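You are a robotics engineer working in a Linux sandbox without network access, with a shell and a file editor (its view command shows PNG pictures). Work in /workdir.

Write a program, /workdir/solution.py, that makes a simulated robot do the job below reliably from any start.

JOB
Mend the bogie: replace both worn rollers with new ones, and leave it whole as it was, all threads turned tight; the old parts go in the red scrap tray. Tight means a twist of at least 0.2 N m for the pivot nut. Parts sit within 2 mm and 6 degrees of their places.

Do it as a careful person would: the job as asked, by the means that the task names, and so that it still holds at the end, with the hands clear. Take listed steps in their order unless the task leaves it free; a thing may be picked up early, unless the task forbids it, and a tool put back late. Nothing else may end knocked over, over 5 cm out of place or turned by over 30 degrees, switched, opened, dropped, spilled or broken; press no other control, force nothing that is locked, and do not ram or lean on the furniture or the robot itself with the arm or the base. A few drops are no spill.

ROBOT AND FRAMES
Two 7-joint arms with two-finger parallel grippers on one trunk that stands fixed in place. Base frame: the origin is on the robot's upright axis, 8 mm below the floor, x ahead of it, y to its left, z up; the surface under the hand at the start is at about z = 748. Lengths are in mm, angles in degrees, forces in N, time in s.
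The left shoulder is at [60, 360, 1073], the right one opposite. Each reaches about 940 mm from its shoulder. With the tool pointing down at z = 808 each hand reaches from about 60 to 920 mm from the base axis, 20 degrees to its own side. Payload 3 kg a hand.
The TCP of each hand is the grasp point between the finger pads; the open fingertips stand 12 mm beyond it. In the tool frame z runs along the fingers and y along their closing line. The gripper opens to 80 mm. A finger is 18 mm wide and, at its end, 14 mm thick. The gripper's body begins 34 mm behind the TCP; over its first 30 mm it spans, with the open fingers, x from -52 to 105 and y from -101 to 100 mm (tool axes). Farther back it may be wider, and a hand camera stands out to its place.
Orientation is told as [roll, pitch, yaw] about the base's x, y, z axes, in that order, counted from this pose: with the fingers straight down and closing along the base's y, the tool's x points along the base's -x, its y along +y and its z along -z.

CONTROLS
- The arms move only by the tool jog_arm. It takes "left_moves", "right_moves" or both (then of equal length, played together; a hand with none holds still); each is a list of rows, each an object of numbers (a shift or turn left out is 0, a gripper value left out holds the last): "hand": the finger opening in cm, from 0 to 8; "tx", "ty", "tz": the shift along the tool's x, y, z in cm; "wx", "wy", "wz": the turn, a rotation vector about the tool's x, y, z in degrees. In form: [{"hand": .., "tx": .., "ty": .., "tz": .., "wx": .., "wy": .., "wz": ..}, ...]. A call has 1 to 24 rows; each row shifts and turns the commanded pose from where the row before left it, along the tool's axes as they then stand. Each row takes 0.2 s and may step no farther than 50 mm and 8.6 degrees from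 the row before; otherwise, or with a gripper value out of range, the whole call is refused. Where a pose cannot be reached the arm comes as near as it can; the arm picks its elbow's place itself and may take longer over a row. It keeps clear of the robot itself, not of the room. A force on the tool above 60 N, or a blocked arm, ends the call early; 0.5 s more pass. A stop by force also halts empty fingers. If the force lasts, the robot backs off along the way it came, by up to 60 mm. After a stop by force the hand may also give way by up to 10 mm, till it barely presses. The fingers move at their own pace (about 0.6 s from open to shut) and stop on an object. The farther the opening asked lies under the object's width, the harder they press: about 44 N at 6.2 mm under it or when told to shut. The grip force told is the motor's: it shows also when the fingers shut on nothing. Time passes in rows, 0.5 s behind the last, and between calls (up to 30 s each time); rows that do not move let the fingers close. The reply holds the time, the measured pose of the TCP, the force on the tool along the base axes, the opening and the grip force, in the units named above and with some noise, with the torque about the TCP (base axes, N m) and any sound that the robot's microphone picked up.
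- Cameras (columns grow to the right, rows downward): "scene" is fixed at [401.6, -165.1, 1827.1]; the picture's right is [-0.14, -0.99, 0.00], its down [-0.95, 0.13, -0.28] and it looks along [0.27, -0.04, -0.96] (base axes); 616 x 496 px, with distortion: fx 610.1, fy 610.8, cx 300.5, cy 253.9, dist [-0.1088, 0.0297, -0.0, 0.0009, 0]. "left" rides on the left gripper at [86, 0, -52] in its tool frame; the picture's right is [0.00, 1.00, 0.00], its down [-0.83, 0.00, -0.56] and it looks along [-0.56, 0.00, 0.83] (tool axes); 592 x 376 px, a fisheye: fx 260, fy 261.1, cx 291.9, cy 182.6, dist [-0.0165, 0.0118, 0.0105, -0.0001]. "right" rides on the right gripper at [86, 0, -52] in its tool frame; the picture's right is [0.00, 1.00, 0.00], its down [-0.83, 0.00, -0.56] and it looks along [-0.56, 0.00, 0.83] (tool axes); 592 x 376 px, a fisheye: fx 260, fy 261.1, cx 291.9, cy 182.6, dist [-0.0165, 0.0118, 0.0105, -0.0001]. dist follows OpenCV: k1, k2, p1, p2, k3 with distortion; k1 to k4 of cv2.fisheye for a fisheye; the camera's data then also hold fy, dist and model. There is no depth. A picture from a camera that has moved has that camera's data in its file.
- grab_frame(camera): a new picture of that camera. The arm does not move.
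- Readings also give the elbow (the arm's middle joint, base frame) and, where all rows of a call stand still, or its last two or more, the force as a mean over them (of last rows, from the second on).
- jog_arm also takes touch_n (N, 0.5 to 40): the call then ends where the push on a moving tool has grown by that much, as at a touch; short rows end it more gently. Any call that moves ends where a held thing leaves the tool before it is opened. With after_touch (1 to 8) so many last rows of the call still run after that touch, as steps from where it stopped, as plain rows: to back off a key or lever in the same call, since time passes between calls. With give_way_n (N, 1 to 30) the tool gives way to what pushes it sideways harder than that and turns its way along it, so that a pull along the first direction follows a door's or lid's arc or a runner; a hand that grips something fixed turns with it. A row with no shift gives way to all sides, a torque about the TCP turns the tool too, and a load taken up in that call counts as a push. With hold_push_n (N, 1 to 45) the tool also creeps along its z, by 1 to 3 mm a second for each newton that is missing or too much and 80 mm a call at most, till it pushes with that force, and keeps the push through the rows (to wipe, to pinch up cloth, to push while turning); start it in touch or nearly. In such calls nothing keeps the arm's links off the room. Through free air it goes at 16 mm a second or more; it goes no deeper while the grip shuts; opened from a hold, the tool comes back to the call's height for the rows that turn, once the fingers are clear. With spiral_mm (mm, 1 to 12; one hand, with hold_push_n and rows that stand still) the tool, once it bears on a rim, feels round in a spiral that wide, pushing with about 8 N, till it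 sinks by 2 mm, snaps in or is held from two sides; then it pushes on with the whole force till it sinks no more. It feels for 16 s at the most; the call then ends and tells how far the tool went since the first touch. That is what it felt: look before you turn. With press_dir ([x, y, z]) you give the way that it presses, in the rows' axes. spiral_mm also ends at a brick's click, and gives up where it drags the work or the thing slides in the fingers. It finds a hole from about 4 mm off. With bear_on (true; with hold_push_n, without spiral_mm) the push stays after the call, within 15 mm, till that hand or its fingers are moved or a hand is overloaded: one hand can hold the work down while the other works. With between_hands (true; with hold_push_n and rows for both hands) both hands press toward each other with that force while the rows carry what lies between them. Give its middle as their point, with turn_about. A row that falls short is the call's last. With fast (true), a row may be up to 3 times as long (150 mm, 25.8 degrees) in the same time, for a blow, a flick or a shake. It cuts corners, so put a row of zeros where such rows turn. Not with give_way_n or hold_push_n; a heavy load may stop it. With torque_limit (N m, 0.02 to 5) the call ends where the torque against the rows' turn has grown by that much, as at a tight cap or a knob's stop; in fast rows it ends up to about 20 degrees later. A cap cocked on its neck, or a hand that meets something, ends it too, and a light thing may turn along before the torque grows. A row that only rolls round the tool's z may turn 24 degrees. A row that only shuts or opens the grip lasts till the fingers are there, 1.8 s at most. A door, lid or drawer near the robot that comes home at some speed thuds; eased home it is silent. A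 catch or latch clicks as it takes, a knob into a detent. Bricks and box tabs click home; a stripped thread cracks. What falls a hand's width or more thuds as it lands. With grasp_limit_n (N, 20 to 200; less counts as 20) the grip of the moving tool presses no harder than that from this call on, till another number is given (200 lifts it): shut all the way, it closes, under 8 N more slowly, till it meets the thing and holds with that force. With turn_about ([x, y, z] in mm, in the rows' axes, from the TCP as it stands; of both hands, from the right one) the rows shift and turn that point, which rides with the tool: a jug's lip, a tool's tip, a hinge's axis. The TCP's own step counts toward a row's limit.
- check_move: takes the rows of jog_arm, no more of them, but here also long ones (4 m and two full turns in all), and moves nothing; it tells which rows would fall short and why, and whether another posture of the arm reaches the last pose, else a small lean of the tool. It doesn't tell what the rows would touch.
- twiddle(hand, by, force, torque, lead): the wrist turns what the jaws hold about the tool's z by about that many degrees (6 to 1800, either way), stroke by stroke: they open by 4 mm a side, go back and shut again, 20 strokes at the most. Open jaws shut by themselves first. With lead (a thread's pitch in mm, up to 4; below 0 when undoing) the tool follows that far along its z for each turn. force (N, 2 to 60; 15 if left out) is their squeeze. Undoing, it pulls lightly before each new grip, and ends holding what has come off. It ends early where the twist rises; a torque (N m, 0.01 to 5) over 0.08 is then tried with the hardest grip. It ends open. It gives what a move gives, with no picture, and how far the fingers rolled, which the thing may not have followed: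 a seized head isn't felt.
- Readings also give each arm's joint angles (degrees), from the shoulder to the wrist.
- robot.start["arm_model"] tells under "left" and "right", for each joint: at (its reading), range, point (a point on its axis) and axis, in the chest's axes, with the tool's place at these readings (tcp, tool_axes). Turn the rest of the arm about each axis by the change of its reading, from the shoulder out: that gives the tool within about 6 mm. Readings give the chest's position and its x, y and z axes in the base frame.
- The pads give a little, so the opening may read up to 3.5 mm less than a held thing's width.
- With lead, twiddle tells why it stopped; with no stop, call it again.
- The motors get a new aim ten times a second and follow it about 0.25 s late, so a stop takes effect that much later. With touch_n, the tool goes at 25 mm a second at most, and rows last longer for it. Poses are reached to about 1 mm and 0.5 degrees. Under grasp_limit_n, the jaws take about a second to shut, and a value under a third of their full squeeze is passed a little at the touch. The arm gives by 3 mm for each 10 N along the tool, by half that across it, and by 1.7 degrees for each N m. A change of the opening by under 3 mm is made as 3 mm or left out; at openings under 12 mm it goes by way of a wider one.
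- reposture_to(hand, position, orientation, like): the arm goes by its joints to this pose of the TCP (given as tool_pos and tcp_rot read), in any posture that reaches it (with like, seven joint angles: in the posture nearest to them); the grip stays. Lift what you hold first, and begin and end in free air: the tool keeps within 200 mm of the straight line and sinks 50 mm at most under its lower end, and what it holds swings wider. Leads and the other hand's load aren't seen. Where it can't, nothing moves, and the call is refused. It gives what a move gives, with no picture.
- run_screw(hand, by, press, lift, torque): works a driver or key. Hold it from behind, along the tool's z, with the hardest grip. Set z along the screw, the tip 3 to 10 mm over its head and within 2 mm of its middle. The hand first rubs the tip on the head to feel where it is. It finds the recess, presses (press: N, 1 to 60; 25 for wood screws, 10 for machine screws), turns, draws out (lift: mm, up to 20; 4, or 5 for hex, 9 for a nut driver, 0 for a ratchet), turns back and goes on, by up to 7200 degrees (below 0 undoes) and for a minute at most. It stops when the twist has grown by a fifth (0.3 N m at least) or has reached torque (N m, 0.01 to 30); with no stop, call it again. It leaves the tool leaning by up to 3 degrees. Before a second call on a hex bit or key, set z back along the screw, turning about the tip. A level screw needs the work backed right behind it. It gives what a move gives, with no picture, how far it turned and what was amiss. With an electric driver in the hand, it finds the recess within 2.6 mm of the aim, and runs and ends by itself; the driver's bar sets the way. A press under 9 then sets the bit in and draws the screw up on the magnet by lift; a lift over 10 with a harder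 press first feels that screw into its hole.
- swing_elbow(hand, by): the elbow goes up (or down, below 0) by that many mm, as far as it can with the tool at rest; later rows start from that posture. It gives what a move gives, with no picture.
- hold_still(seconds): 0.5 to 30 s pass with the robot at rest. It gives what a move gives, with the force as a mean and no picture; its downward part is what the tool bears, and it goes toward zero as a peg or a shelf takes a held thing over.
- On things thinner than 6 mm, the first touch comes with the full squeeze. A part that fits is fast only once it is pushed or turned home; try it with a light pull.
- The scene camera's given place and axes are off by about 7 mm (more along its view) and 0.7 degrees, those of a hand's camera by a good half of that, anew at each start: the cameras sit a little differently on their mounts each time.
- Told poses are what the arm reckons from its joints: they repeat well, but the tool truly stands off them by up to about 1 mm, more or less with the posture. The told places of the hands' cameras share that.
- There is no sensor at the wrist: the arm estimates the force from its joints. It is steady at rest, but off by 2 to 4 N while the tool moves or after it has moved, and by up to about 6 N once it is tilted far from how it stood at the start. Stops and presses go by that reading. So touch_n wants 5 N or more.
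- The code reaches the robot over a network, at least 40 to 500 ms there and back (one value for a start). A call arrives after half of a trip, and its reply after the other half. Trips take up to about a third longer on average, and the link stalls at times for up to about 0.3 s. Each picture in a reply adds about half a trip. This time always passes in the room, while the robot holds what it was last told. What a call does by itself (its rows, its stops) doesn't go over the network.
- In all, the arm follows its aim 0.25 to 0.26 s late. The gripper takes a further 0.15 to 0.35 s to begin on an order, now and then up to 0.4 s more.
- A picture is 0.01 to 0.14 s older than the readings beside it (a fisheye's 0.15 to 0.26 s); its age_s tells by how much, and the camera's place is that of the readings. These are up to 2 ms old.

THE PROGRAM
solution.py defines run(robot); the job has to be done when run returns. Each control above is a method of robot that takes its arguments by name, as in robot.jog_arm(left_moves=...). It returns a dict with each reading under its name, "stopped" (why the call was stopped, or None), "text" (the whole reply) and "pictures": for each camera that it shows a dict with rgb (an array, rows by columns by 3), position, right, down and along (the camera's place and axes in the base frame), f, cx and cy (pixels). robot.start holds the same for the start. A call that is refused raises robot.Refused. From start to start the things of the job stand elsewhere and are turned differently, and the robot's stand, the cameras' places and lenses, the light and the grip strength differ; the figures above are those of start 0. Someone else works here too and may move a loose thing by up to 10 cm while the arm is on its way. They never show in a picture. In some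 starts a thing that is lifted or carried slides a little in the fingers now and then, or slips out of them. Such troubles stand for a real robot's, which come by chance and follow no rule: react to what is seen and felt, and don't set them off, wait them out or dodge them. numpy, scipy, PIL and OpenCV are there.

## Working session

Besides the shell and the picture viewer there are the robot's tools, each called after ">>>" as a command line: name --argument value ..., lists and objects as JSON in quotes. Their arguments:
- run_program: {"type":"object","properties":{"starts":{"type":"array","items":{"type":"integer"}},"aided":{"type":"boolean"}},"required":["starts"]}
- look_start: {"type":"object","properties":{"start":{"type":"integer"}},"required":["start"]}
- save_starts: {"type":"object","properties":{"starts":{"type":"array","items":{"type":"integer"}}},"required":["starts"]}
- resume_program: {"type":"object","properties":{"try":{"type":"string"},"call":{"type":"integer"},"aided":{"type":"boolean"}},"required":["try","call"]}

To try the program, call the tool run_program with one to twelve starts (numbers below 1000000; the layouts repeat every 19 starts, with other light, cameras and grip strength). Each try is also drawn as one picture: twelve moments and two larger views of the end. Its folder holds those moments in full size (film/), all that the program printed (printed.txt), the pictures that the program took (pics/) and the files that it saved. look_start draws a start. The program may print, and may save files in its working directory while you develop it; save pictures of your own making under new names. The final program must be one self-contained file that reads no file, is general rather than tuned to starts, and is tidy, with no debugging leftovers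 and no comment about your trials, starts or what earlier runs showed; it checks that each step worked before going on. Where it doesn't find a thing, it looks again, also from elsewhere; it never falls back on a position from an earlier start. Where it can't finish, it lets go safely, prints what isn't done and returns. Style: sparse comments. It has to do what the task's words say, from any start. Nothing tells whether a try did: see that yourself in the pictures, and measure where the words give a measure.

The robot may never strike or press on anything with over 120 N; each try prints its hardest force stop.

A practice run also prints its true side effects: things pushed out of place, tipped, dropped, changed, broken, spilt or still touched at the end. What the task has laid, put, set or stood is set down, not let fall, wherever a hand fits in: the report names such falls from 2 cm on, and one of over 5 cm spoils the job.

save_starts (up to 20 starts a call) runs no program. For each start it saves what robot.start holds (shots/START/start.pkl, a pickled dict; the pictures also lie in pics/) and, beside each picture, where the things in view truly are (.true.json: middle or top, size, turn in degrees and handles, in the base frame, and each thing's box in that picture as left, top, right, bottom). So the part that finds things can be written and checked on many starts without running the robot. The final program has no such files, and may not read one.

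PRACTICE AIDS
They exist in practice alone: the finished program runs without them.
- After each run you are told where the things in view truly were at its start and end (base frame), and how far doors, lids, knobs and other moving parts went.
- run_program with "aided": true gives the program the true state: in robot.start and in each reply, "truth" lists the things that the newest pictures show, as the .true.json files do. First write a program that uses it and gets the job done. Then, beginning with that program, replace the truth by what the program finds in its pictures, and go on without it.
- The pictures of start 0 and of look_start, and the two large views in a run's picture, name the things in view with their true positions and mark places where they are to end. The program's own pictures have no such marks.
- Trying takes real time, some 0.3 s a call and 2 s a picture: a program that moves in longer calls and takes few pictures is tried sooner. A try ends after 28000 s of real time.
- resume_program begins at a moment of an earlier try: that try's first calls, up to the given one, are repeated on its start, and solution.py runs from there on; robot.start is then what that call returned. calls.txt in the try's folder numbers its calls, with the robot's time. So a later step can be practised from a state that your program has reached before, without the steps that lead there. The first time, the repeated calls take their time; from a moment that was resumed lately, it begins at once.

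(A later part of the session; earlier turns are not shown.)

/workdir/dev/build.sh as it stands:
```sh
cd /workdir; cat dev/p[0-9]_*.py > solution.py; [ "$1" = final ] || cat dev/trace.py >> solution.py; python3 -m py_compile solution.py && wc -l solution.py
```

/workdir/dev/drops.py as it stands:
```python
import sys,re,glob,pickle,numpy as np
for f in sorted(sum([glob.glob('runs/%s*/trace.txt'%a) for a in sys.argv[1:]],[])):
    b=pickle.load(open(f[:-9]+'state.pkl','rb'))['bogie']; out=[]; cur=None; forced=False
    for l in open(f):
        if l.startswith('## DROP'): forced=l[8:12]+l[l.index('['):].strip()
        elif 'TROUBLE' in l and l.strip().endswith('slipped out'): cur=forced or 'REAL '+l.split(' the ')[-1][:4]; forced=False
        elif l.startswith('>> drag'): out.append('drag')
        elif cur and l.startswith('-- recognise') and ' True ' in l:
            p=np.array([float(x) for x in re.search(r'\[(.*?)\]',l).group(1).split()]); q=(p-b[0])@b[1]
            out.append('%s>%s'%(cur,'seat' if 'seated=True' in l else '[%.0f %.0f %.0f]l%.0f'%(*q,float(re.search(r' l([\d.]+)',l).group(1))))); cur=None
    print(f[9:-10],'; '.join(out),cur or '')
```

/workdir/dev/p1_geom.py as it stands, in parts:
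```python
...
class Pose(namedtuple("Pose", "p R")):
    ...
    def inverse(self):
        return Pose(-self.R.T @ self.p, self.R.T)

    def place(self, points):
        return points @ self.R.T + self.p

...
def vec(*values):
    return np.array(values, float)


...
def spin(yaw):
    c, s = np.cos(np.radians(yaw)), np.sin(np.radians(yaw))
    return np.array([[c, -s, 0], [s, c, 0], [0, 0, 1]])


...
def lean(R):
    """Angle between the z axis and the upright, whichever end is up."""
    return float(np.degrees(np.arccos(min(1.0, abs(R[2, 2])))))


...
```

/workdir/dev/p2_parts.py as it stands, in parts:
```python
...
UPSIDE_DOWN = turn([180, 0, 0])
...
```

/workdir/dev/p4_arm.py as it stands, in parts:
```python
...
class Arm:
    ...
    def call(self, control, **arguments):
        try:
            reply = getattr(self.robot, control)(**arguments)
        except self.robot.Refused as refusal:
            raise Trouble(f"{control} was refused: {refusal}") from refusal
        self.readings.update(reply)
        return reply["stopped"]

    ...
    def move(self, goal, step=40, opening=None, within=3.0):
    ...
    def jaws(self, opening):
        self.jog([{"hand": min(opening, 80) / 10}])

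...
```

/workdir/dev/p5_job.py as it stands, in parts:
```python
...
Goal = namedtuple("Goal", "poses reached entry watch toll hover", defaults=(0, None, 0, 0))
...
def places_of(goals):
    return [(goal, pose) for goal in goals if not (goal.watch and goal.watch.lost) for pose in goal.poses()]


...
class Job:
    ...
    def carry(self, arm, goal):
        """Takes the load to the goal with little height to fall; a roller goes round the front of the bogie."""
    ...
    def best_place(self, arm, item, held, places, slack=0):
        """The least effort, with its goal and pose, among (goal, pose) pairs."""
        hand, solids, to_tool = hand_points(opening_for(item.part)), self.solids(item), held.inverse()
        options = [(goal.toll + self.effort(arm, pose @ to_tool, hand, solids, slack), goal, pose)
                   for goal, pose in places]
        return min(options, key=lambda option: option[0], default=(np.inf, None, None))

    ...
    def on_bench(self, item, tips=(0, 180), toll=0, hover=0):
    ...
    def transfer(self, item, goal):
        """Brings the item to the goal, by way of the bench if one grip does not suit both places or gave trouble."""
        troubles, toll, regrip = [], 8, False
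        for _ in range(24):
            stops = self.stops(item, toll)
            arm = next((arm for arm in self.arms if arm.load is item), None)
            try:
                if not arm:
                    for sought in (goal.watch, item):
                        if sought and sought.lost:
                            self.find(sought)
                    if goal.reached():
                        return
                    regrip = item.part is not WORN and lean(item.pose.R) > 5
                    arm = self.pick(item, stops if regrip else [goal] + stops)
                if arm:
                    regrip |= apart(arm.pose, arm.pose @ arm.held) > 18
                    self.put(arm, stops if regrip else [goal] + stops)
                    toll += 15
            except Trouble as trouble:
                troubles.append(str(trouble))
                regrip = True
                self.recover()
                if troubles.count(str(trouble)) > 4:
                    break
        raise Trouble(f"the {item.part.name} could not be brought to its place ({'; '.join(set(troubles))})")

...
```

>>> run_program --starts '[300,301,302,303,304,305,306,307,308,309,310,311]'

```text
start 300: the program ran to its end; ended at 685 s after 260 calls; force stops 0; side effects: none; picture: runs/037_start300/film.png
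truly, at the start (base frame, mm): side plate middle [773.0, -78.0, 844.0], turned -91.0 degrees; new roller middle [814.0, 115.0, 770.0], turned 128.0 degrees; new roller middle [639.0, 200.0, 770.0], turned -115.0 degrees; pivot nut middle [773.0, -78.0, 859.0], turned 121.0 degrees; worn roller middle [774.0, -30.0, 808.0], turned -91.0 degrees; worn roller middle [772.0, -126.0, 808.0], turned -91.0 degrees; red scrap tray top [784.0, -298.0, 744.0], turned -91.0 degrees; red steel tray middle [784.0, -298.0, 758.0], turned -91.0 degrees
truly, at the end (base frame, mm): side plate middle [773.0, -78.0, 844.0], turned -91.0 degrees; new roller middle [774.0, -30.0, 808.0], turned 112.0 degrees; new roller middle [772.0, -126.0, 808.0], turned -102.0 degrees; pivot nut middle [773.0, -78.0, 856.0], turned 70.0 degrees; worn roller middle [786.0, -248.0, 774.0], turned -122.0 degrees; worn roller middle [782.0, -351.0, 774.0], turned -1.0 degrees; red scrap tray top [785.0, -298.0, 744.0], turned -91.0 degrees
The bogie is mended.

start 301: the program ran to its end; ended at 778 s after 250 calls; force stops 0; side effects: none; picture: runs/037_start301/film.png
truly, at the start (base frame, mm): side plate middle [780.0, -147.0, 837.0], turned -95.0 degrees; new roller middle [813.0, 127.0, 763.0], turned -104.0 degrees; new roller middle [824.0, 26.0, 763.0], turned 112.0 degrees; pivot nut middle [780.0, -147.0, 849.0], turned -95.0 degrees; worn roller middle [785.0, -99.0, 801.0], turned -95.0 degrees; worn roller middle [776.0, -195.0, 801.0], turned -95.0 degrees; red scrap tray top [774.0, -367.0, 737.0], turned -95.0 degrees
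truly, at the end (base frame, mm): side plate middle [781.0, -147.0, 837.0], turned -95.0 degrees; new roller middle [785.0, -99.0, 801.0], turned -139.0 degrees; new roller middle [776.0, -194.0, 801.0], turned 121.0 degrees; pivot nut middle [780.0, -147.0, 849.0], turned -169.0 degrees; worn roller middle [780.0, -316.0, 767.0], turned -80.0 degrees; worn roller middle [772.0, -419.0, 767.0], turned -5.0 degrees; red scrap tray top [774.0, -367.0, 737.0], turned -95.0 degrees; red steel tray middle [774.0, -367.0, 751.0], turned -95.0 degrees
The bogie is mended.

start 302: the program ran to its end; ended at 1368 s after 544 calls; force stops 0; side effects: lr nut on the floor; picture: runs/037_start302/film.png
truly, at the start (base frame, mm): side plate middle [744.0, -17.0, 844.0], turned -91.0 degrees; new roller middle [905.0, 265.0, 770.0], turned -65.0 degrees; new roller middle [724.0, 204.0, 770.0], turned -61.0 degrees; pivot nut middle [744.0, -17.0, 857.0], turned 40.0 degrees; worn roller middle [745.0, 31.0, 808.0], turned -91.0 degrees; worn roller middle [744.0, -65.0, 808.0], turned -91.0 degrees; red scrap tray top [756.0, -237.0, 744.0], turned -91.0 degrees; red steel tray middle [756.0, -237.0, 758.0], turned -91.0 degrees
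truly, at the end (base frame, mm): side plate middle [744.0, -16.0, 844.0], turned -91.0 degrees; new roller middle [905.0, 265.0, 770.0], turned -65.0 degrees; new roller middle [724.0, 204.0, 770.0], turned -61.0 degrees; worn roller middle [745.0, 31.0, 808.0], turned -91.0 degrees; worn roller middle [744.0, -65.0, 808.0], turned -91.0 degrees; red scrap tray top [756.0, -237.0, 744.0], turned -91.0 degrees
Stopped because the pivot nut could not be brought to its place (the pivot nut cannot be found; the pivot nut slipped out; the pivot nut is no longer where it was). Not done: take off the nut and the side plate; put the worn rollers in the tray; fit the new rollers and the side plate; fit the nut and turn it tight; check the scrap tray.

start 303: the program ran to its end; ended at 734 s after 265 calls; force stops 0; side effects: none; picture: runs/037_start303/film.png
truly, at the start (base frame, mm): side plate middle [772.0, -219.0, 844.0], turned -95.0 degrees; new roller middle [770.0, -64.0, 770.0], turned -120.0 degrees; new roller middle [836.0, 40.0, 770.0], turned 162.0 degrees; pivot nut middle [772.0, -219.0, 858.0], turned 138.0 degrees; worn roller middle [776.0, -171.0, 808.0], turned -95.0 degrees; worn roller middle [767.0, -267.0, 808.0], turned -95.0 degrees; red scrap tray top [767.0, -439.0, 744.0], turned -95.0 degrees
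truly, at the end (base frame, mm): side plate middle [772.0, -219.0, 844.0], turned -95.0 degrees; new roller middle [776.0, -171.0, 808.0], turned -96.0 degrees; new roller middle [768.0, -266.0, 808.0], turned -159.0 degrees; pivot nut middle [772.0, -219.0, 857.0], turned 67.0 degrees; worn roller middle [772.0, -389.0, 774.0], turned -80.0 degrees; worn roller middle [761.0, -492.0, 774.0], turned 70.0 degrees; red scrap tray top [767.0, -439.0, 744.0], turned -95.0 degrees; red steel tray middle [767.0, -439.0, 758.0], turned -95.0 degrees
The bogie is mended.

start 304: the program ran to its end; ended at 985 s after 311 calls; force stops 0; side effects: none; picture: runs/037_start304/film.png
truly, at the start (base frame, mm): side plate middle [740.0, -228.0, 852.0], turned -97.0 degrees; new roller middle [660.0, -120.0, 778.0], turned -164.0 degrees; new roller middle [831.0, -90.0, 778.0], turned -111.0 degrees; pivot nut middle [740.0, -228.0, 865.0], turned -97.0 degrees; worn roller middle [745.0, -181.0, 816.0], turned -97.0 degrees; worn roller middle [734.0, -276.0, 816.0], turned -97.0 degrees; red scrap tray top [728.0, -449.0, 752.0], turned -97.0 degrees; red steel tray middle [728.0, -449.0, 766.0], turned -97.0 degrees
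truly, at the end (base frame, mm): side plate middle [740.0, -229.0, 852.0], turned -97.0 degrees; new roller middle [746.0, -181.0, 816.0], turned -111.0 degrees; new roller middle [733.0, -276.0, 816.0], turned -73.0 degrees; pivot nut middle [740.0, -228.0, 865.0], turned -176.0 degrees; worn roller middle [734.0, -398.0, 782.0], turned -127.0 degrees; worn roller middle [723.0, -501.0, 782.0], turned 68.0 degrees; red scrap tray top [728.0, -449.0, 752.0], turned -97.0 degrees; red steel tray middle [728.0, -449.0, 766.0], turned -97.0 degrees
The bogie is mended.

start 305: the program ran to its end; ended at 725 s after 259 calls; force stops 0; side effects: none; picture: runs/037_start305/film.png
truly, at the start (base frame, mm): side plate middle [756.0, 94.0, 842.0], turned -85.0 degrees; new roller middle [646.0, 251.0, 768.0], turned -109.0 degrees; new roller middle [800.0, 271.0, 768.0], turned 84.0 degrees; pivot nut middle [756.0, 94.0, 854.0], turned -85.0 degrees; worn roller middle [752.0, 142.0, 806.0], turned -85.0 degrees; worn roller middle [761.0, 46.0, 806.0], turned -85.0 degrees; red scrap tray top [792.0, -123.0, 742.0], turned -85.0 degrees
truly, at the end (base frame, mm): side plate middle [756.0, 94.0, 842.0], turned -85.0 degrees; new roller middle [761.0, 46.0, 806.0], turned -149.0 degrees; new roller middle [752.0, 142.0, 806.0], turned 59.0 degrees; pivot nut middle [756.0, 94.0, 854.0], turned -34.0 degrees; worn roller middle [788.0, -73.0, 772.0], turned -85.0 degrees; worn roller middle [798.0, -174.0, 772.0], turned -69.0 degrees; red scrap tray top [792.0, -124.0, 742.0], turned -85.0 degrees
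The bogie is mended.

start 306: the program ran to its end; ended at 762 s after 251 calls; force stops 0; side effects: none; picture: runs/037_start306/film.png
truly, at the start (base frame, mm): side plate middle [775.0, -38.0, 834.0], turned -96.0 degrees; new roller middle [699.0, 157.0, 760.0], turned 174.0 degrees; new roller middle [824.0, 199.0, 760.0], turned -71.0 degrees; pivot nut middle [775.0, -38.0, 847.0], turned -2.0 degrees; worn roller middle [781.0, 10.0, 798.0], turned -96.0 degrees; worn roller middle [770.0, -86.0, 798.0], turned -96.0 degrees; red scrap tray top [766.0, -258.0, 734.0], turned -96.0 degrees; red steel tray middle [766.0, -258.0, 748.0], turned -96.0 degrees
truly, at the end (base frame, mm): side plate middle [775.0, -38.0, 834.0], turned -96.0 degrees; new roller middle [770.0, -86.0, 798.0], turned -177.0 degrees; new roller middle [781.0, 10.0, 798.0], turned -122.0 degrees; pivot nut middle [775.0, -38.0, 847.0], turned 135.0 degrees; worn roller middle [773.0, -208.0, 764.0], turned -112.0 degrees; worn roller middle [762.0, -311.0, 764.0], turned -81.0 degrees; red scrap tray top [766.0, -258.0, 734.0], turned -96.0 degrees
The bogie is mended.

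start 307: the program ran to its end; ended at 830 s after 318 calls; force stops 0; side effects: none; picture: runs/037_start307/film.png
truly, at the start (base frame, mm): side plate middle [778.0, 70.0, 841.0], turned -84.0 degrees; new roller middle [620.0, 100.0, 767.0], turned 15.0 degrees; new roller middle [671.0, 337.0, 767.0], turned 16.0 degrees; pivot nut middle [778.0, 70.0, 854.0], turned -84.0 degrees; worn roller middle [773.0, 118.0, 805.0], turned -84.0 degrees; worn roller middle [782.0, 22.0, 805.0], turned -84.0 degrees; red scrap tray top [814.0, -148.0, 741.0], turned -84.0 degrees; red steel tray middle [814.0, -148.0, 755.0], turned -84.0 degrees
truly, at the end (base frame, mm): side plate middle [778.0, 70.0, 841.0], turned -85.0 degrees; new roller middle [773.0, 118.0, 805.0], turned 5.0 degrees; new roller middle [782.0, 22.0, 805.0], turned -23.0 degrees; pivot nut middle [778.0, 70.0, 854.0], turned -106.0 degrees; worn roller middle [769.0, -87.0, 771.0], turned -24.0 degrees; worn roller middle [819.0, -200.0, 771.0], turned 155.0 degrees; red scrap tray top [814.0, -148.0, 741.0], turned -84.0 degrees
The bogie is mended.

start 308: the program ran to its end; ended at 754 s after 239 calls; force stops 0; side effects: none; picture: runs/037_start308/film.png
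truly, at the start (base frame, mm): side plate middle [738.0, -128.0, 835.0], turned -96.0 degrees; new roller middle [692.0, 14.0, 761.0], turned 65.0 degrees; new roller middle [812.0, 176.0, 761.0], turned 118.0 degrees; pivot nut middle [738.0, -128.0, 851.0], turned 132.0 degrees; worn roller middle [743.0, -80.0, 799.0], turned -96.0 degrees; worn roller middle [732.0, -176.0, 799.0], turned -96.0 degrees; red scrap tray top [729.0, -348.0, 735.0], turned -96.0 degrees; red steel tray middle [729.0, -348.0, 749.0], turned -96.0 degrees
truly, at the end (base frame, mm): side plate middle [738.0, -128.0, 835.0], turned -96.0 degrees; new roller middle [733.0, -176.0, 799.0], turned -77.0 degrees; new roller middle [743.0, -80.0, 799.0], turned 66.0 degrees; pivot nut middle [738.0, -128.0, 848.0], turned 68.0 degrees; worn roller middle [773.0, -292.0, 765.0], turned -172.0 degrees; worn roller middle [695.0, -359.0, 764.0], turned 46.0 degrees; red scrap tray top [729.0, -348.0, 735.0], turned -96.0 degrees; red steel tray middle [729.0, -348.0, 749.0], turned -96.0 degrees
The bogie is mended.

start 309: the program ran to its end; ended at 670 s after 244 calls; force stops 0; side effects: none; picture: runs/037_start309/film.png
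truly, at the start (base frame, mm): side plate middle [762.0, -30.0, 843.0], turned -93.0 degrees; new roller middle [846.0, 232.0, 769.0], turned -14.0 degrees; new roller middle [715.0, 267.0, 769.0], turned -160.0 degrees; pivot nut middle [762.0, -30.0, 860.0], turned -172.0 degrees; worn roller middle [764.0, 18.0, 807.0], turned -93.0 degrees; worn roller middle [759.0, -78.0, 807.0], turned -93.0 degrees; red scrap tray top [766.0, -250.0, 743.0], turned -93.0 degrees
truly, at the end (base frame, mm): side plate middle [762.0, -30.0, 843.0], turned -93.0 degrees; new roller middle [764.0, 18.0, 807.0], turned -62.0 degrees; new roller middle [760.0, -78.0, 807.0], turned 167.0 degrees; pivot nut middle [762.0, -30.0, 856.0], turned 128.0 degrees; worn roller middle [769.0, -198.0, 773.0], turned -108.0 degrees; worn roller middle [764.0, -304.0, 773.0], turned -78.0 degrees; red scrap tray top [766.0, -250.0, 743.0], turned -93.0 degrees
The bogie is mended.

start 310: the program ran to its end; ended at 763 s after 268 calls; force stops 0; side effects: none; picture: runs/037_start310/film.png
truly, at the start (base frame, mm): side plate middle [747.0, 51.0, 835.0], turned -86.0 degrees; new roller middle [763.0, 249.0, 761.0], turned -11.0 degrees; new roller middle [634.0, 297.0, 761.0], turned -10.0 degrees; pivot nut middle [747.0, 51.0, 849.0], turned 81.0 degrees; worn roller middle [743.0, 99.0, 799.0], turned -86.0 degrees; worn roller middle [750.0, 4.0, 799.0], turned -86.0 degrees; red scrap tray top [776.0, -167.0, 735.0], turned -86.0 degrees; red steel tray middle [776.0, -167.0, 749.0], turned -86.0 degrees
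truly, at the end (base frame, mm): side plate middle [746.0, 52.0, 835.0], turned -87.0 degrees; new roller middle [744.0, 99.0, 799.0], turned -37.0 degrees; new roller middle [750.0, 3.0, 799.0], turned -51.0 degrees; pivot nut middle [747.0, 51.0, 848.0], turned -108.0 degrees; worn roller middle [772.0, -117.0, 765.0], turned -87.0 degrees; worn roller middle [780.0, -219.0, 765.0], turned -71.0 degrees; red scrap tray top [776.0, -167.0, 735.0], turned -86.0 degrees
The bogie is mended.

start 311: the program ran to its end; ended at 852 s after 285 calls; force stops 0; side effects: none; picture: runs/037_start311/film.png
truly, at the start (base frame, mm): side plate middle [762.0, 68.0, 840.0], turned -87.0 degrees; new roller middle [852.0, 252.0, 766.0], turned 73.0 degrees; new roller middle [781.0, 410.0, 766.0], turned -165.0 degrees; pivot nut middle [762.0, 68.0, 853.0], turned -87.0 degrees; worn roller middle [760.0, 116.0, 804.0], turned -87.0 degrees; worn roller middle [764.0, 20.0, 804.0], turned -87.0 degrees; red scrap tray top [787.0, -151.0, 740.0], turned -87.0 degrees; red steel tray middle [787.0, -151.0, 754.0], turned -87.0 degrees
truly, at the end (base frame, mm): side plate middle [762.0, 68.0, 840.0], turned -88.0 degrees; new roller middle [760.0, 116.0, 804.0], turned 30.0 degrees; new roller middle [764.0, 20.0, 804.0], turned 138.0 degrees; pivot nut middle [762.0, 68.0, 853.0], turned -48.0 degrees; worn roller middle [785.0, -101.0, 770.0], turned -87.0 degrees; worn roller middle [791.0, -204.0, 770.0], turned -72.0 degrees; red scrap tray top [787.0, -151.0, 740.0], turned -87.0 degrees
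The bogie is mended.
```

```bash
cd /workdir; for s in 300 301 302 303 304 305 306 307 308 309 310 311; do echo "$s: $(grep 'left the tool' runs/037_start$s/calls.txt | cut -c1-50 | tr '\n' '|')"; done; grep -n "" runs/037_start302/calls.txt | sed -n 38,62p | cut -c1-200; grep -v " s [a-z_]*$" runs/037_start302/calls.txt | cut -c1-160 | head -20; ls runs/037_start302 runs/037_start302/pics | head -40
```

```text
300: 
301: 
302: 
303: 
304: 
305: 
306: 
307: 
308: 
309: 
310: 
311: 
38:38 135.7 s jog_arm
39:39 141.1 s jog_arm
40:40 142.5 s jog_arm
41:41 142.8 s grab_frame
42:42 145.6 s jog_arm
43:43 148.0 s jog_arm
44:44 215.2 s twiddle
45:45 216.4 s jog_arm
46:46 217.6 s jog_arm
47:47 218.8 s jog_arm
48:48 224.1 s jog_arm
49:49 225.5 s jog_arm
50:50 225.8 s grab_frame
51:51 228.7 s jog_arm
52:52 231.1 s jog_arm
53:53 253.8 s twiddle
54:54 254.8 s jog_arm
55:55 256.4 s jog_arm
56:56 257.6 s jog_arm
57:57 257.9 s grab_frame
58:58 260.6 s jog_arm
59:59 262.4 s hold_still
60:60 263.3 s jog_arm
61:61 264.9 s jog_arm
62:62 266.7 s jog_arm
runs/037_start302:
calls.txt
film
film.png
pics
printed.txt
solution.py

runs/037_start302/pics:
000_left.json
000_left.png
000_right.json
000_right.png
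000_scene.json
000_scene.png
003_left.json
003_left.png
007_right.json
007_right.png
011_left.json
011_left.png
015_left.json
015_left.png
021_right.json
021_right.png
024_right.json
024_right.png
026_right.json
026_right.png
029_right.json
029_right.png
031_right.json
031_right.png
041_right.json
041_right.png
053_right.json
053_right.png
063_right.json
063_right.png
072_right.json
```

View /workdir/runs/037_start302/film.png

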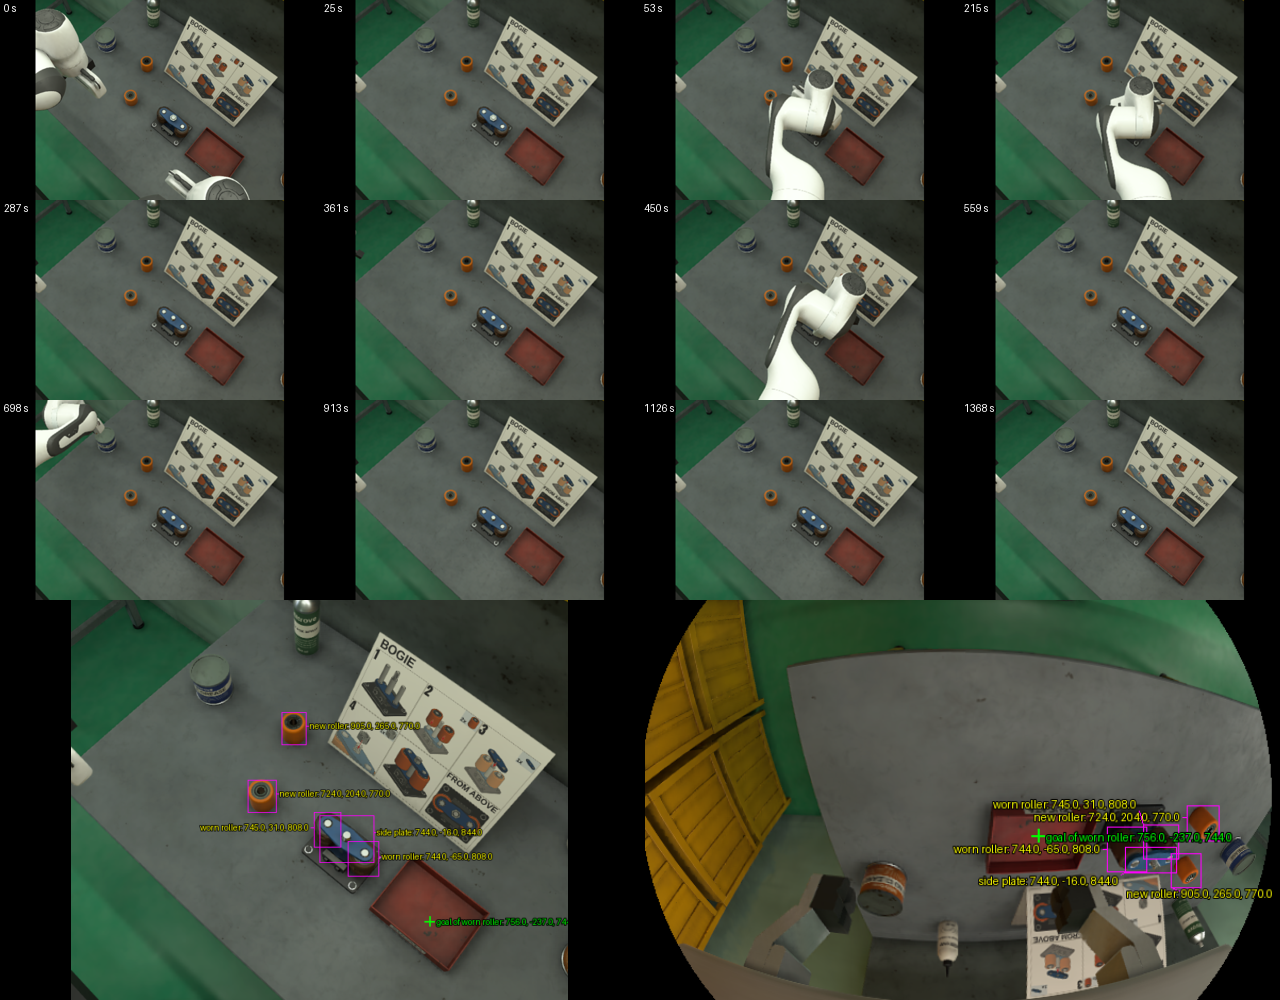

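```bash
cd /workdir; cp solution.py dev/final_037.py; cat > solution.py <<'EOF'
def run(robot):
    s=robot.start
    print(s['stopped']); print('\n'.join(l for l in s['text'].split('\n') if not l.startswith('left'))[:900])
    for k in range(5):
        o=robot.grab_frame(camera='right' if k%2==0 else 'scene')
        print([ (t['name'],t.get('centre'),t.get('tilt')) for t in o.get('truth',[]) if 'nut' in t['name']], o['text'][:80])
EOF
```

```text
(no output)
```

>>> resume_program --try "037_start302" --call 58 --aided true

```text
start 302: the program ran to its end; ended at 263 s after 5 calls; force stops 0; side effects: lr nut on the floor; picture: runs/038_start302/film.png
truly, at the start (base frame, mm): side plate middle [744.0, -17.0, 844.0], turned -91.0 degrees; new roller middle [905.0, 265.0, 770.0], turned -65.0 degrees; new roller middle [724.0, 204.0, 770.0], turned -61.0 degrees; pivot nut middle [744.0, -17.0, 857.0], turned 40.0 degrees; worn roller middle [745.0, 31.0, 808.0], turned -91.0 degrees; worn roller middle [744.0, -65.0, 808.0], turned -91.0 degrees; red scrap tray top [756.0, -237.0, 744.0], turned -91.0 degrees; red steel tray middle [756.0, -237.0, 758.0], turned -91.0 degrees
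truly, at the end (base frame, mm): side plate middle [744.0, -16.0, 844.0], turned -91.0 degrees; new roller middle [905.0, 265.0, 770.0], turned -65.0 degrees; new roller middle [724.0, 204.0, 770.0], turned -61.0 degrees; pivot nut middle [637.0, 557.0, 13.0], turned -157.0 degrees; worn roller middle [745.0, 31.0, 808.0], turned -91.0 degrees; worn roller middle [744.0, -65.0, 808.0], turned -91.0 degrees; red scrap tray top [756.0, -237.0, 744.0], turned -91.0 degrees; red steel tray middle [756.0, -237.0, 758.0], turned -91.0 degrees; wheel leaflet middle [1026.0, -27.0, 873.0], turned -92.0 degrees
stopped in row 9 (right hand): the held thing left the tool; the commanded pose is now the measured one
t: 260.6
right_tool_pos: [700.2, -34.8, 874.2]
right_tcp_rot: [0.4, -0.1, 176.4]
right_force: [0.2, -0.8, -0.5]
right_ft_torque: [0.15, -0.02, 0.15]
right_gripper_width: 0.0
right_gripper_force: 29.8
right_joint angles: [5.3, 46.9, 28.3, 83.5, -25.0, 56.1, -136.3]
right_elbow: [336.2, -294.9, 1236.2]
right joints allow a turn about the tool's z of: [290.0, -80.0]
chest position: [-0.1, -0.1, 1073.1]
chest axes: [[1.0, 0.0, 0.0001], [0.0, 1.0, 0.0], [-0.0001, 0.0, 1.0]]
heard: thud
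stopped in row 9 (right hand): the held thing left the tool; the commanded pose is now the measured one
[('pivot nut', [336.0, 137.0, 132.0], 72)] taken
[('pivot nut', [485.0, 525.0, 91.0], 42)] taken
[('pivot nut', [592.0, 515.0, 16.0], 66)] taken
[('pivot nut', [640.0, 559.0, 14.0], 90)] taken
[('pivot nut', [635.0, 557.0, 13.0], 90)] taken
```

```bash
cd /workdir; cp dev/final_037.py solution.py; for s in 300 301 302 303 304 305 306 307 308 309 310 311; do echo "$s: $(grep 'hold_still' runs/037_start$s/calls.txt | cut -c1-50 | tr '\n' '|')"; done; python3 dev/drops.py 01 02 03 2>/dev/null | grep -o "[A-Za-z ]*pivo[^;]*" 
```

```text
300: 
301: 
302: 59 262.4 s hold_still|
303: 74 269.9 s hold_still|
304: 233 698.4 s hold_still|
305: 
306: 
307: 131 381.3 s hold_still|
308: 82 287.3 s hold_still|
309: 
310: 63 266.3 s hold_still|
311: 
 REAL pivo>seat 
 REAL pivo>[-132 150 8]l0 
 pivo[-8 142 148]>[5 155 7]l0 
 pivo[50 156 29]>[46 160 7]l0 
 pivo[-14 133 148]>[-96 77 7]l0
 pivo[-91 102 148]>[-87 101 7]l0
 pivo[-29 75 148]>[-25 73 7]l0
  pivo[-10 27 148]
 pivo[5 13 147]>[73 -41 37]l90
 pivo[-39 102 147]>[-43 76 7]l0
  pivo[-32 28 148]
 pivo[-39 111 147]>[-36 108 7]l0
 pivo[-79 151 71]>[-70 175 7]l0
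 pivo[-19 33 148]>[-0 37 37]l90
 REAL pivo>[37 -39 32]l0
 pivo[-4 47 148]>[-23 184 7]l0
 pivo[-23 27 148]>[-54 247 7]l0
 pivo[-47 37 148]>[89 137 12]l90
 pivo[89 142 85]>[118 176 7]l0
 pivo[-198 159 80]>[-199 159 8]l0 
  pivo[-45 52 148]
 REAL pivo>[-41 139 7]l0 
 REAL pivo>[-58 156 7]l0 
 REAL pivo>[44 152 7]l0
```

```bash
cd /workdir; cat > dev/nutdrop.py <<'EOF'

def _exp(j):
    rng=np.random.default_rng(int(abs(j.bogie.p[0]*1000)))
    nut=j.nut
    for k in range(9):
        s=rng.uniform(0,190); q=vec(-min(s,100),max(s-100,0),148)
        state={}
        def poses():
            return [j.bogie@Pose(q,spin(a)@f) for a in range(0,360,30) for f in (np.eye(3),UPSIDE_DOWN)]
        goal=Goal(poses,lambda: 'dropped' in state)
        put=Job.put
        def myput(self,arm,goals):
            if goals[0] is not goal: return put(self,arm,goals)
            e,g,pose=self.best_place(arm,nut,arm.held,places_of(goals),slack=3)
            if g is not goal: return put(self,arm,goals)
            t=pose@arm.held.inverse(); self.carry(arm,t); arm.move(t)
            arm.load=None; arm.jaws(arm.opening+8); arm.call('hold_still',seconds=1.5)
            nut.pose=pose; nut.lost=True; state['dropped']=1
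            print('[%.0f %.0f]'%tuple(q[:2]),end='>')
        Job.put=myput
        try: j.transfer(nut,goal)
        finally: Job.put=put
        print('[%.0f %.0f %.0f]l%.0f;'%(*j.bogie.inverse().place(nut.pose.p),lean(nut.pose.R)),end=' ')
    j.transfer(nut,j.on_bench(nut))
Job.steps=lambda j:[('survey',j.survey),('exp',lambda:_exp(j))]
_S['tr']=99
EOF
sh dev/build.sh; cat dev/nutdrop.py >> solution.py; sed -i 's/if troubles.count(str(trouble)) > 4:/if troubles.count(str(trouble)) > 2:/' solution.py
```

```text
1591 solution.py
```

>>> run_program --starts '[0,1,2,4,5,6,7,9,12,15,17,18]' --aided true

```text
start 0: the program ran to its end; ended at 1553 s after 626 calls; force stops 0; side effects: none; picture: runs/039_start0/film.png
truly, at the start (base frame, mm): side plate middle [740.0, -228.0, 852.0], turned -97.0 degrees; new roller middle [660.0, -120.0, 778.0], turned -164.0 degrees; new roller middle [831.0, -90.0, 778.0], turned -111.0 degrees; pivot nut middle [740.0, -228.0, 865.0], turned -97.0 degrees; worn roller middle [745.0, -181.0, 816.0], turned -97.0 degrees; worn roller middle [734.0, -276.0, 816.0], turned -97.0 degrees; red scrap tray top [728.0, -449.0, 752.0], turned -97.0 degrees; red steel tray middle [728.0, -449.0, 766.0], turned -97.0 degrees
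truly, at the end (base frame, mm): side plate middle [740.0, -228.0, 852.0], turned -97.0 degrees; new roller middle [660.0, -120.0, 778.0], turned -164.0 degrees; new roller middle [831.0, -90.0, 778.0], turned -111.0 degrees; pivot nut middle [716.0, -469.0, 760.0], turned -10.0 degrees; worn roller middle [745.0, -181.0, 816.0], turned -97.0 degrees; worn roller middle [734.0, -276.0, 816.0], turned -97.0 degrees; red scrap tray top [727.0, -449.0, 752.0], turned -97.0 degrees; red steel tray middle [727.0, -449.0, 766.0], turned -97.0 degrees
[-100 34]>[-99 33 8]l0; [-100 75]>[-99 74 8]l0; [-89 0]>[-69 61 121]l90; Stopped because the pivot nut could not be brought to its place (the pivot nut cannot be found; the pivot nut is no longer where it was). Not done: exp.

start 1: the program ran to its end; ended at 565 s after 188 calls; force stops 0; side effects: none; picture: runs/039_start1/film.png
truly, at the start (base frame, mm): side plate middle [756.0, 94.0, 842.0], turned -85.0 degrees; new roller middle [646.0, 251.0, 768.0], turned -109.0 degrees; new roller middle [800.0, 271.0, 768.0], turned 84.0 degrees; pivot nut middle [756.0, 94.0, 854.0], turned -85.0 degrees; worn roller middle [752.0, 142.0, 806.0], turned -85.0 degrees; worn roller middle [761.0, 46.0, 806.0], turned -85.0 degrees; red scrap tray top [792.0, -124.0, 742.0], turned -85.0 degrees
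truly, at the end (base frame, mm): side plate middle [756.0, 94.0, 842.0], turned -85.0 degrees; new roller middle [646.0, 251.0, 768.0], turned -109.0 degrees; new roller middle [800.0, 271.0, 768.0], turned 84.0 degrees; pivot nut middle [775.0, -77.0, 749.0], turned -94.0 degrees; worn roller middle [752.0, 142.0, 806.0], turned -85.0 degrees; worn roller middle [761.0, 46.0, 806.0], turned -85.0 degrees; red scrap tray top [792.0, -124.0, 742.0], turned -85.0 degrees
[-86 0]>[-17 35 37]l90; Stopped because the pivot nut could not be brought to its place (no hand can get at the pivot nut). Not done: exp.

start 2: the program ran to its end; ended at 1305 s after 538 calls; force stops 0; side effects: none; picture: runs/039_start2/film.png
truly, at the start (base frame, mm): side plate middle [775.0, -38.0, 834.0], turned -96.0 degrees; new roller middle [699.0, 157.0, 760.0], turned 174.0 degrees; new roller middle [824.0, 199.0, 760.0], turned -71.0 degrees; pivot nut middle [775.0, -38.0, 847.0], turned -2.0 degrees; worn roller middle [781.0, 10.0, 798.0], turned -96.0 degrees; worn roller middle [770.0, -86.0, 798.0], turned -96.0 degrees; red scrap tray top [766.0, -258.0, 734.0], turned -96.0 degrees
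truly, at the end (base frame, mm): side plate middle [776.0, -38.0, 834.0], turned -96.0 degrees; new roller middle [699.0, 157.0, 760.0], turned 174.0 degrees; new roller middle [824.0, 199.0, 760.0], turned -71.0 degrees; pivot nut middle [799.0, -225.0, 742.0], turned -12.0 degrees; worn roller middle [781.0, 10.0, 798.0], turned -96.0 degrees; worn roller middle [770.0, -86.0, 798.0], turned -96.0 degrees; red scrap tray top [766.0, -259.0, 734.0], turned -96.0 degrees
[-15 0]>[-38 -7 117]l0; [-100 38]>[-75 101 8]l0; [-100 46]>[-100 47 8]l0; [-100 21]>[-94 38 8]l0; [-56 0]>[-44 101 8]l0; [-100 73]>[-99 72 8]l0; [-20 0]>[-39 0 117]l0; [-68 0]>[44 89 37]l90; Stopped because the pivot nut could not be brought to its place (the pivot nut is no longer where it was; the pivot nut cannot be found). Not done: exp.

start 4: the program ran to its end; ended at 1391 s after 579 calls; force stops 0; side effects: none; picture: runs/039_start4/film.png
truly, at the start (base frame, mm): side plate middle [738.0, -128.0, 835.0], turned -96.0 degrees; new roller middle [692.0, 14.0, 761.0], turned 65.0 degrees; new roller middle [812.0, 176.0, 761.0], turned 118.0 degrees; pivot nut middle [738.0, -128.0, 851.0], turned 132.0 degrees; worn roller middle [743.0, -80.0, 799.0], turned -96.0 degrees; worn roller middle [732.0, -176.0, 799.0], turned -96.0 degrees; red scrap tray top [729.0, -348.0, 735.0], turned -96.0 degrees; red steel tray middle [729.0, -348.0, 749.0], turned -96.0 degrees
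truly, at the end (base frame, mm): side plate middle [738.0, -128.0, 835.0], turned -96.0 degrees; new roller middle [692.0, 14.0, 761.0], turned 65.0 degrees; new roller middle [812.0, 176.0, 761.0], turned 118.0 degrees; pivot nut middle [693.0, -223.0, 739.0], turned 84.0 degrees; worn roller middle [743.0, -80.0, 799.0], turned -96.0 degrees; worn roller middle [733.0, -175.0, 799.0], turned -123.0 degrees; red scrap tray top [713.0, -343.0, 735.0], turned -96.0 degrees; red steel tray middle [713.0, -343.0, 749.0], turned -96.0 degrees
[-100 88]>[-99 88 8]l0; [-100 22]>[598 325 12]l90; [-100 35]>[-99 34 12]l90; Stopped because the pivot nut could not be brought to its place (no hand can get at the pivot nut; the pivot nut cannot be found; the pivot nut is no longer where it was). Not done: exp.

start 5: the program ran to its end; ended at 541 s after 203 calls; force stops 0; side effects: none; picture: runs/039_start5/film.png
truly, at the start (base frame, mm): side plate middle [762.0, -30.0, 843.0], turned -93.0 degrees; new roller middle [846.0, 232.0, 769.0], turned -14.0 degrees; new roller middle [715.0, 267.0, 769.0], turned -160.0 degrees; pivot nut middle [762.0, -30.0, 860.0], turned -172.0 degrees; worn roller middle [764.0, 18.0, 807.0], turned -93.0 degrees; worn roller middle [759.0, -78.0, 807.0], turned -93.0 degrees; red scrap tray top [766.0, -250.0, 743.0], turned -93.0 degrees; red steel tray middle [766.0, -250.0, 757.0], turned -93.0 degrees
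truly, at the end (base frame, mm): side plate middle [762.0, -30.0, 843.0], turned -93.0 degrees; new roller middle [846.0, 232.0, 769.0], turned -14.0 degrees; new roller middle [715.0, 267.0, 769.0], turned -160.0 degrees; pivot nut middle [756.0, -124.0, 747.0], turned 146.0 degrees; worn roller middle [764.0, 18.0, 807.0], turned -93.0 degrees; worn roller middle [759.0, -78.0, 807.0], turned -93.0 degrees; red scrap tray top [765.0, -252.0, 743.0], turned -92.0 degrees
[-100 11]>[-95 0 12]l90; Stopped because the pivot nut could not be brought to its place (no hand can get at the pivot nut; the pivot nut cannot be found). Not done: exp.

start 6: the program ran to its end; ended at 1107 s after 377 calls; force stops 2, the hardest at 98 N; side effects: lr scrap was pushed out of place; picture: runs/039_start6/film.png
truly, at the start (base frame, mm): side plate middle [747.0, 51.0, 835.0], turned -86.0 degrees; new roller middle [763.0, 249.0, 761.0], turned -11.0 degrees; new roller middle [634.0, 297.0, 761.0], turned -10.0 degrees; pivot nut middle [747.0, 51.0, 849.0], turned 81.0 degrees; worn roller middle [743.0, 99.0, 799.0], turned -86.0 degrees; worn roller middle [750.0, 4.0, 799.0], turned -86.0 degrees; red scrap tray top [776.0, -167.0, 735.0], turned -86.0 degrees; red steel tray middle [776.0, -167.0, 749.0], turned -86.0 degrees
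truly, at the end (base frame, mm): side plate middle [747.0, 51.0, 835.0], turned -86.0 degrees; new roller middle [763.0, 249.0, 761.0], turned -11.0 degrees; new roller middle [634.0, 297.0, 761.0], turned -10.0 degrees; pivot nut middle [710.0, -39.0, 739.0], turned -124.0 degrees; worn roller middle [743.0, 99.0, 799.0], turned -86.0 degrees; worn roller middle [750.0, 4.0, 799.0], turned -74.0 degrees; red scrap tray top [723.0, -153.0, 735.0], turned -94.0 degrees
[-100 39]>[-99 39 7]l0; Stopped because the pivot nut could not be brought to its place (the pivot nut cannot be found; the pivot nut is no longer where it was; the right arm was stopped: stopped in row 4 (right hand): the force on the tool passed its limit at 98 N (the readings are from after the stop); the commanded pose is now the measured one; no hand can get at the pivot nut; the right arm was stopped: stopped in row 2 (right hand): the force on the tool passed its limit at 74 N (the readings are from after the stop); the commanded pose is now the measured one). Not done: exp.

start 7: the program ran to its end; ended at 769 s after 274 calls; force stops 0; side effects: none; picture: runs/039_start7/film.png
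truly, at the start (base frame, mm): side plate middle [762.0, 68.0, 840.0], turned -87.0 degrees; new roller middle [852.0, 252.0, 766.0], turned 73.0 degrees; new roller middle [781.0, 410.0, 766.0], turned -165.0 degrees; pivot nut middle [762.0, 68.0, 853.0], turned -87.0 degrees; worn roller middle [760.0, 116.0, 804.0], turned -87.0 degrees; worn roller middle [764.0, 20.0, 804.0], turned -87.0 degrees; red scrap tray top [787.0, -151.0, 740.0], turned -87.0 degrees; red steel tray middle [787.0, -151.0, 754.0], turned -87.0 degrees
truly, at the end (base frame, mm): side plate middle [762.0, 68.0, 840.0], turned -87.0 degrees; new roller middle [852.0, 252.0, 766.0], turned 73.0 degrees; new roller middle [781.0, 410.0, 766.0], turned -165.0 degrees; pivot nut middle [766.0, -31.0, 749.0], turned -162.0 degrees; worn roller middle [760.0, 116.0, 804.0], turned -87.0 degrees; worn roller middle [764.0, 20.0, 804.0], turned -87.0 degrees; red scrap tray top [787.0, -153.0, 740.0], turned -87.0 degrees
[-74 0]>[-565 -211 12]l90; Stopped because the pivot nut could not be brought to its place (no hand can get at the pivot nut). Not done: exp.

start 9: the program ran to its end; ended at 1145 s after 458 calls; force stops 0; side effects: none; picture: runs/039_start9/film.png
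truly, at the start (base frame, mm): side plate middle [776.0, -106.0, 835.0], turned -90.0 degrees; new roller middle [853.0, 126.0, 761.0], turned 106.0 degrees; new roller middle [668.0, -16.0, 761.0], turned -92.0 degrees; pivot nut middle [776.0, -106.0, 851.0], turned -169.0 degrees; worn roller middle [775.0, -58.0, 799.0], turned -90.0 degrees; worn roller middle [776.0, -154.0, 799.0], turned -90.0 degrees; red scrap tray top [791.0, -326.0, 735.0], turned -90.0 degrees; red steel tray middle [791.0, -326.0, 749.0], turned -90.0 degrees
truly, at the end (base frame, mm): side plate middle [776.0, -106.0, 835.0], turned -90.0 degrees; new roller middle [853.0, 126.0, 761.0], turned 106.0 degrees; new roller middle [668.0, -16.0, 761.0], turned -92.0 degrees; pivot nut middle [775.0, -198.0, 738.0], turned 150.0 degrees; worn roller middle [775.0, -58.0, 799.0], turned -90.0 degrees; worn roller middle [776.0, -154.0, 799.0], turned -90.0 degrees; red scrap tray top [791.0, -326.0, 735.0], turned -90.0 degrees
[-93 0]>[-89 0 12]l90; Stopped because the pivot nut could not be brought to its place (the pivot nut cannot be found; no hand can get at the pivot nut). Not done: exp.

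start 12: the program ran to its end; ended at 591 s after 219 calls; force stops 0; side effects: none; picture: runs/039_start12/film.png
truly, at the start (base frame, mm): side plate middle [768.0, -54.0, 851.0], turned -87.0 degrees; new roller middle [756.0, 102.0, 777.0], turned 79.0 degrees; new roller middle [749.0, 262.0, 777.0], turned 144.0 degrees; pivot nut middle [768.0, -54.0, 867.0], turned 78.0 degrees; worn roller middle [766.0, -6.0, 815.0], turned -87.0 degrees; worn roller middle [770.0, -102.0, 815.0], turned -87.0 degrees; red scrap tray top [793.0, -273.0, 751.0], turned -87.0 degrees; red steel tray middle [793.0, -273.0, 765.0], turned -87.0 degrees
truly, at the end (base frame, mm): side plate middle [768.0, -54.0, 851.0], turned -87.0 degrees; new roller middle [756.0, 102.0, 777.0], turned 79.0 degrees; new roller middle [749.0, 262.0, 777.0], turned 144.0 degrees; pivot nut middle [886.0, -123.0, 760.0], turned 5.0 degrees; worn roller middle [766.0, -6.0, 815.0], turned -87.0 degrees; worn roller middle [770.0, -102.0, 815.0], turned -87.0 degrees; red scrap tray top [793.0, -274.0, 751.0], turned -87.0 degrees
[-43 0]>[-31 15 117]l0; [-49 0]>[-51 -1 117]l0; [-54 0]>[-19 39 37]l90; Stopped because the pivot nut could not be brought to its place (no hand can get at the pivot nut; the pivot nut is no longer where it was). Not done: exp.

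start 15: the program ran to its end; ended at 1267 s after 445 calls; force stops 0; side effects: none; picture: runs/039_start15/film.png
truly, at the start (base frame, mm): side plate middle [773.0, -78.0, 844.0], turned -91.0 degrees; new roller middle [814.0, 115.0, 770.0], turned 128.0 degrees; new roller middle [639.0, 200.0, 770.0], turned -115.0 degrees; pivot nut middle [773.0, -78.0, 859.0], turned 121.0 degrees; worn roller middle [774.0, -30.0, 808.0], turned -91.0 degrees; worn roller middle [773.0, -126.0, 808.0], turned -91.0 degrees; red scrap tray top [785.0, -298.0, 744.0], turned -91.0 degrees; red steel tray middle [785.0, -298.0, 758.0], turned -91.0 degrees
truly, at the end (base frame, mm): side plate middle [773.0, -78.0, 844.0], turned -91.0 degrees; new roller middle [814.0, 115.0, 770.0], turned 128.0 degrees; new roller middle [639.0, 200.0, 770.0], turned -115.0 degrees; pivot nut middle [832.0, -290.0, 751.0], turned -14.0 degrees; worn roller middle [774.0, -30.0, 808.0], turned -91.0 degrees; worn roller middle [773.0, -126.0, 808.0], turned -91.0 degrees; red scrap tray top [785.0, -298.0, 744.0], turned -91.0 degrees
[-66 0]>[127 16 37]l90; Stopped because the pivot nut could not be brought to its place (the pivot nut cannot be found; the pivot nut is no longer where it was). Not done: exp.

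start 17: the program ran to its end; ended at 954 s after 365 calls; force stops 0; side effects: lr nut was dropped, not set down; picture: runs/039_start17/film.png
truly, at the start (base frame, mm): side plate middle [744.0, -16.0, 844.0], turned -91.0 degrees; new roller middle [904.0, 265.0, 770.0], turned -65.0 degrees; new roller middle [724.0, 204.0, 770.0], turned -61.0 degrees; pivot nut middle [744.0, -16.0, 857.0], turned 40.0 degrees; worn roller middle [745.0, 32.0, 808.0], turned -91.0 degrees; worn roller middle [744.0, -64.0, 808.0], turned -91.0 degrees; red scrap tray top [756.0, -236.0, 744.0], turned -91.0 degrees; red steel tray middle [756.0, -236.0, 758.0], turned -91.0 degrees
truly, at the end (base frame, mm): side plate middle [745.0, -16.0, 844.0], turned -91.0 degrees; new roller middle [904.0, 265.0, 770.0], turned -65.0 degrees; new roller middle [724.0, 204.0, 770.0], turned -61.0 degrees; pivot nut middle [743.0, -115.0, 748.0], turned 149.0 degrees; worn roller middle [745.0, 32.0, 808.0], turned -91.0 degrees; worn roller middle [744.0, -64.0, 808.0], turned -91.0 degrees; red scrap tray top [746.0, -240.0, 744.0], turned -88.0 degrees
[-98 0]>[-97 -1 12]l90; [-100 32]>[-103 31 12]l90; [-99 0]>[612 224 7]l0; Stopped because the pivot nut could not be brought to its place (the pivot nut is no longer where it was). Not done: exp.

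start 18: the program ran to its end; ended at 550 s after 193 calls; force stops 0; side effects: none; picture: runs/039_start18/film.png
truly, at the start (base frame, mm): side plate middle [772.0, -219.0, 844.0], turned -95.0 degrees; new roller middle [770.0, -64.0, 770.0], turned -120.0 degrees; new roller middle [836.0, 40.0, 770.0], turned 162.0 degrees; pivot nut middle [772.0, -219.0, 858.0], turned 138.0 degrees; worn roller middle [776.0, -171.0, 808.0], turned -95.0 degrees; worn roller middle [767.0, -267.0, 808.0], turned -95.0 degrees; red scrap tray top [767.0, -439.0, 744.0], turned -95.0 degrees
truly, at the end (base frame, mm): side plate middle [772.0, -219.0, 844.0], turned -95.0 degrees; new roller middle [770.0, -64.0, 770.0], turned -120.0 degrees; new roller middle [836.0, 40.0, 770.0], turned 162.0 degrees; pivot nut middle [761.0, -314.0, 748.0], turned 84.0 degrees; worn roller middle [776.0, -171.0, 808.0], turned -95.0 degrees; worn roller middle [767.0, -267.0, 808.0], turned -95.0 degrees; red scrap tray top [767.0, -439.0, 744.0], turned -95.0 degrees; red steel tray middle [767.0, -439.0, 758.0], turned -95.0 degrees
[-93 0]>Stopped because the pivot nut could not be brought to its place (the pivot nut cannot be found). Not done: exp.
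```

```bash
cd /workdir; cp dev/final_037.py solution.py
```

```text
(no output)
```

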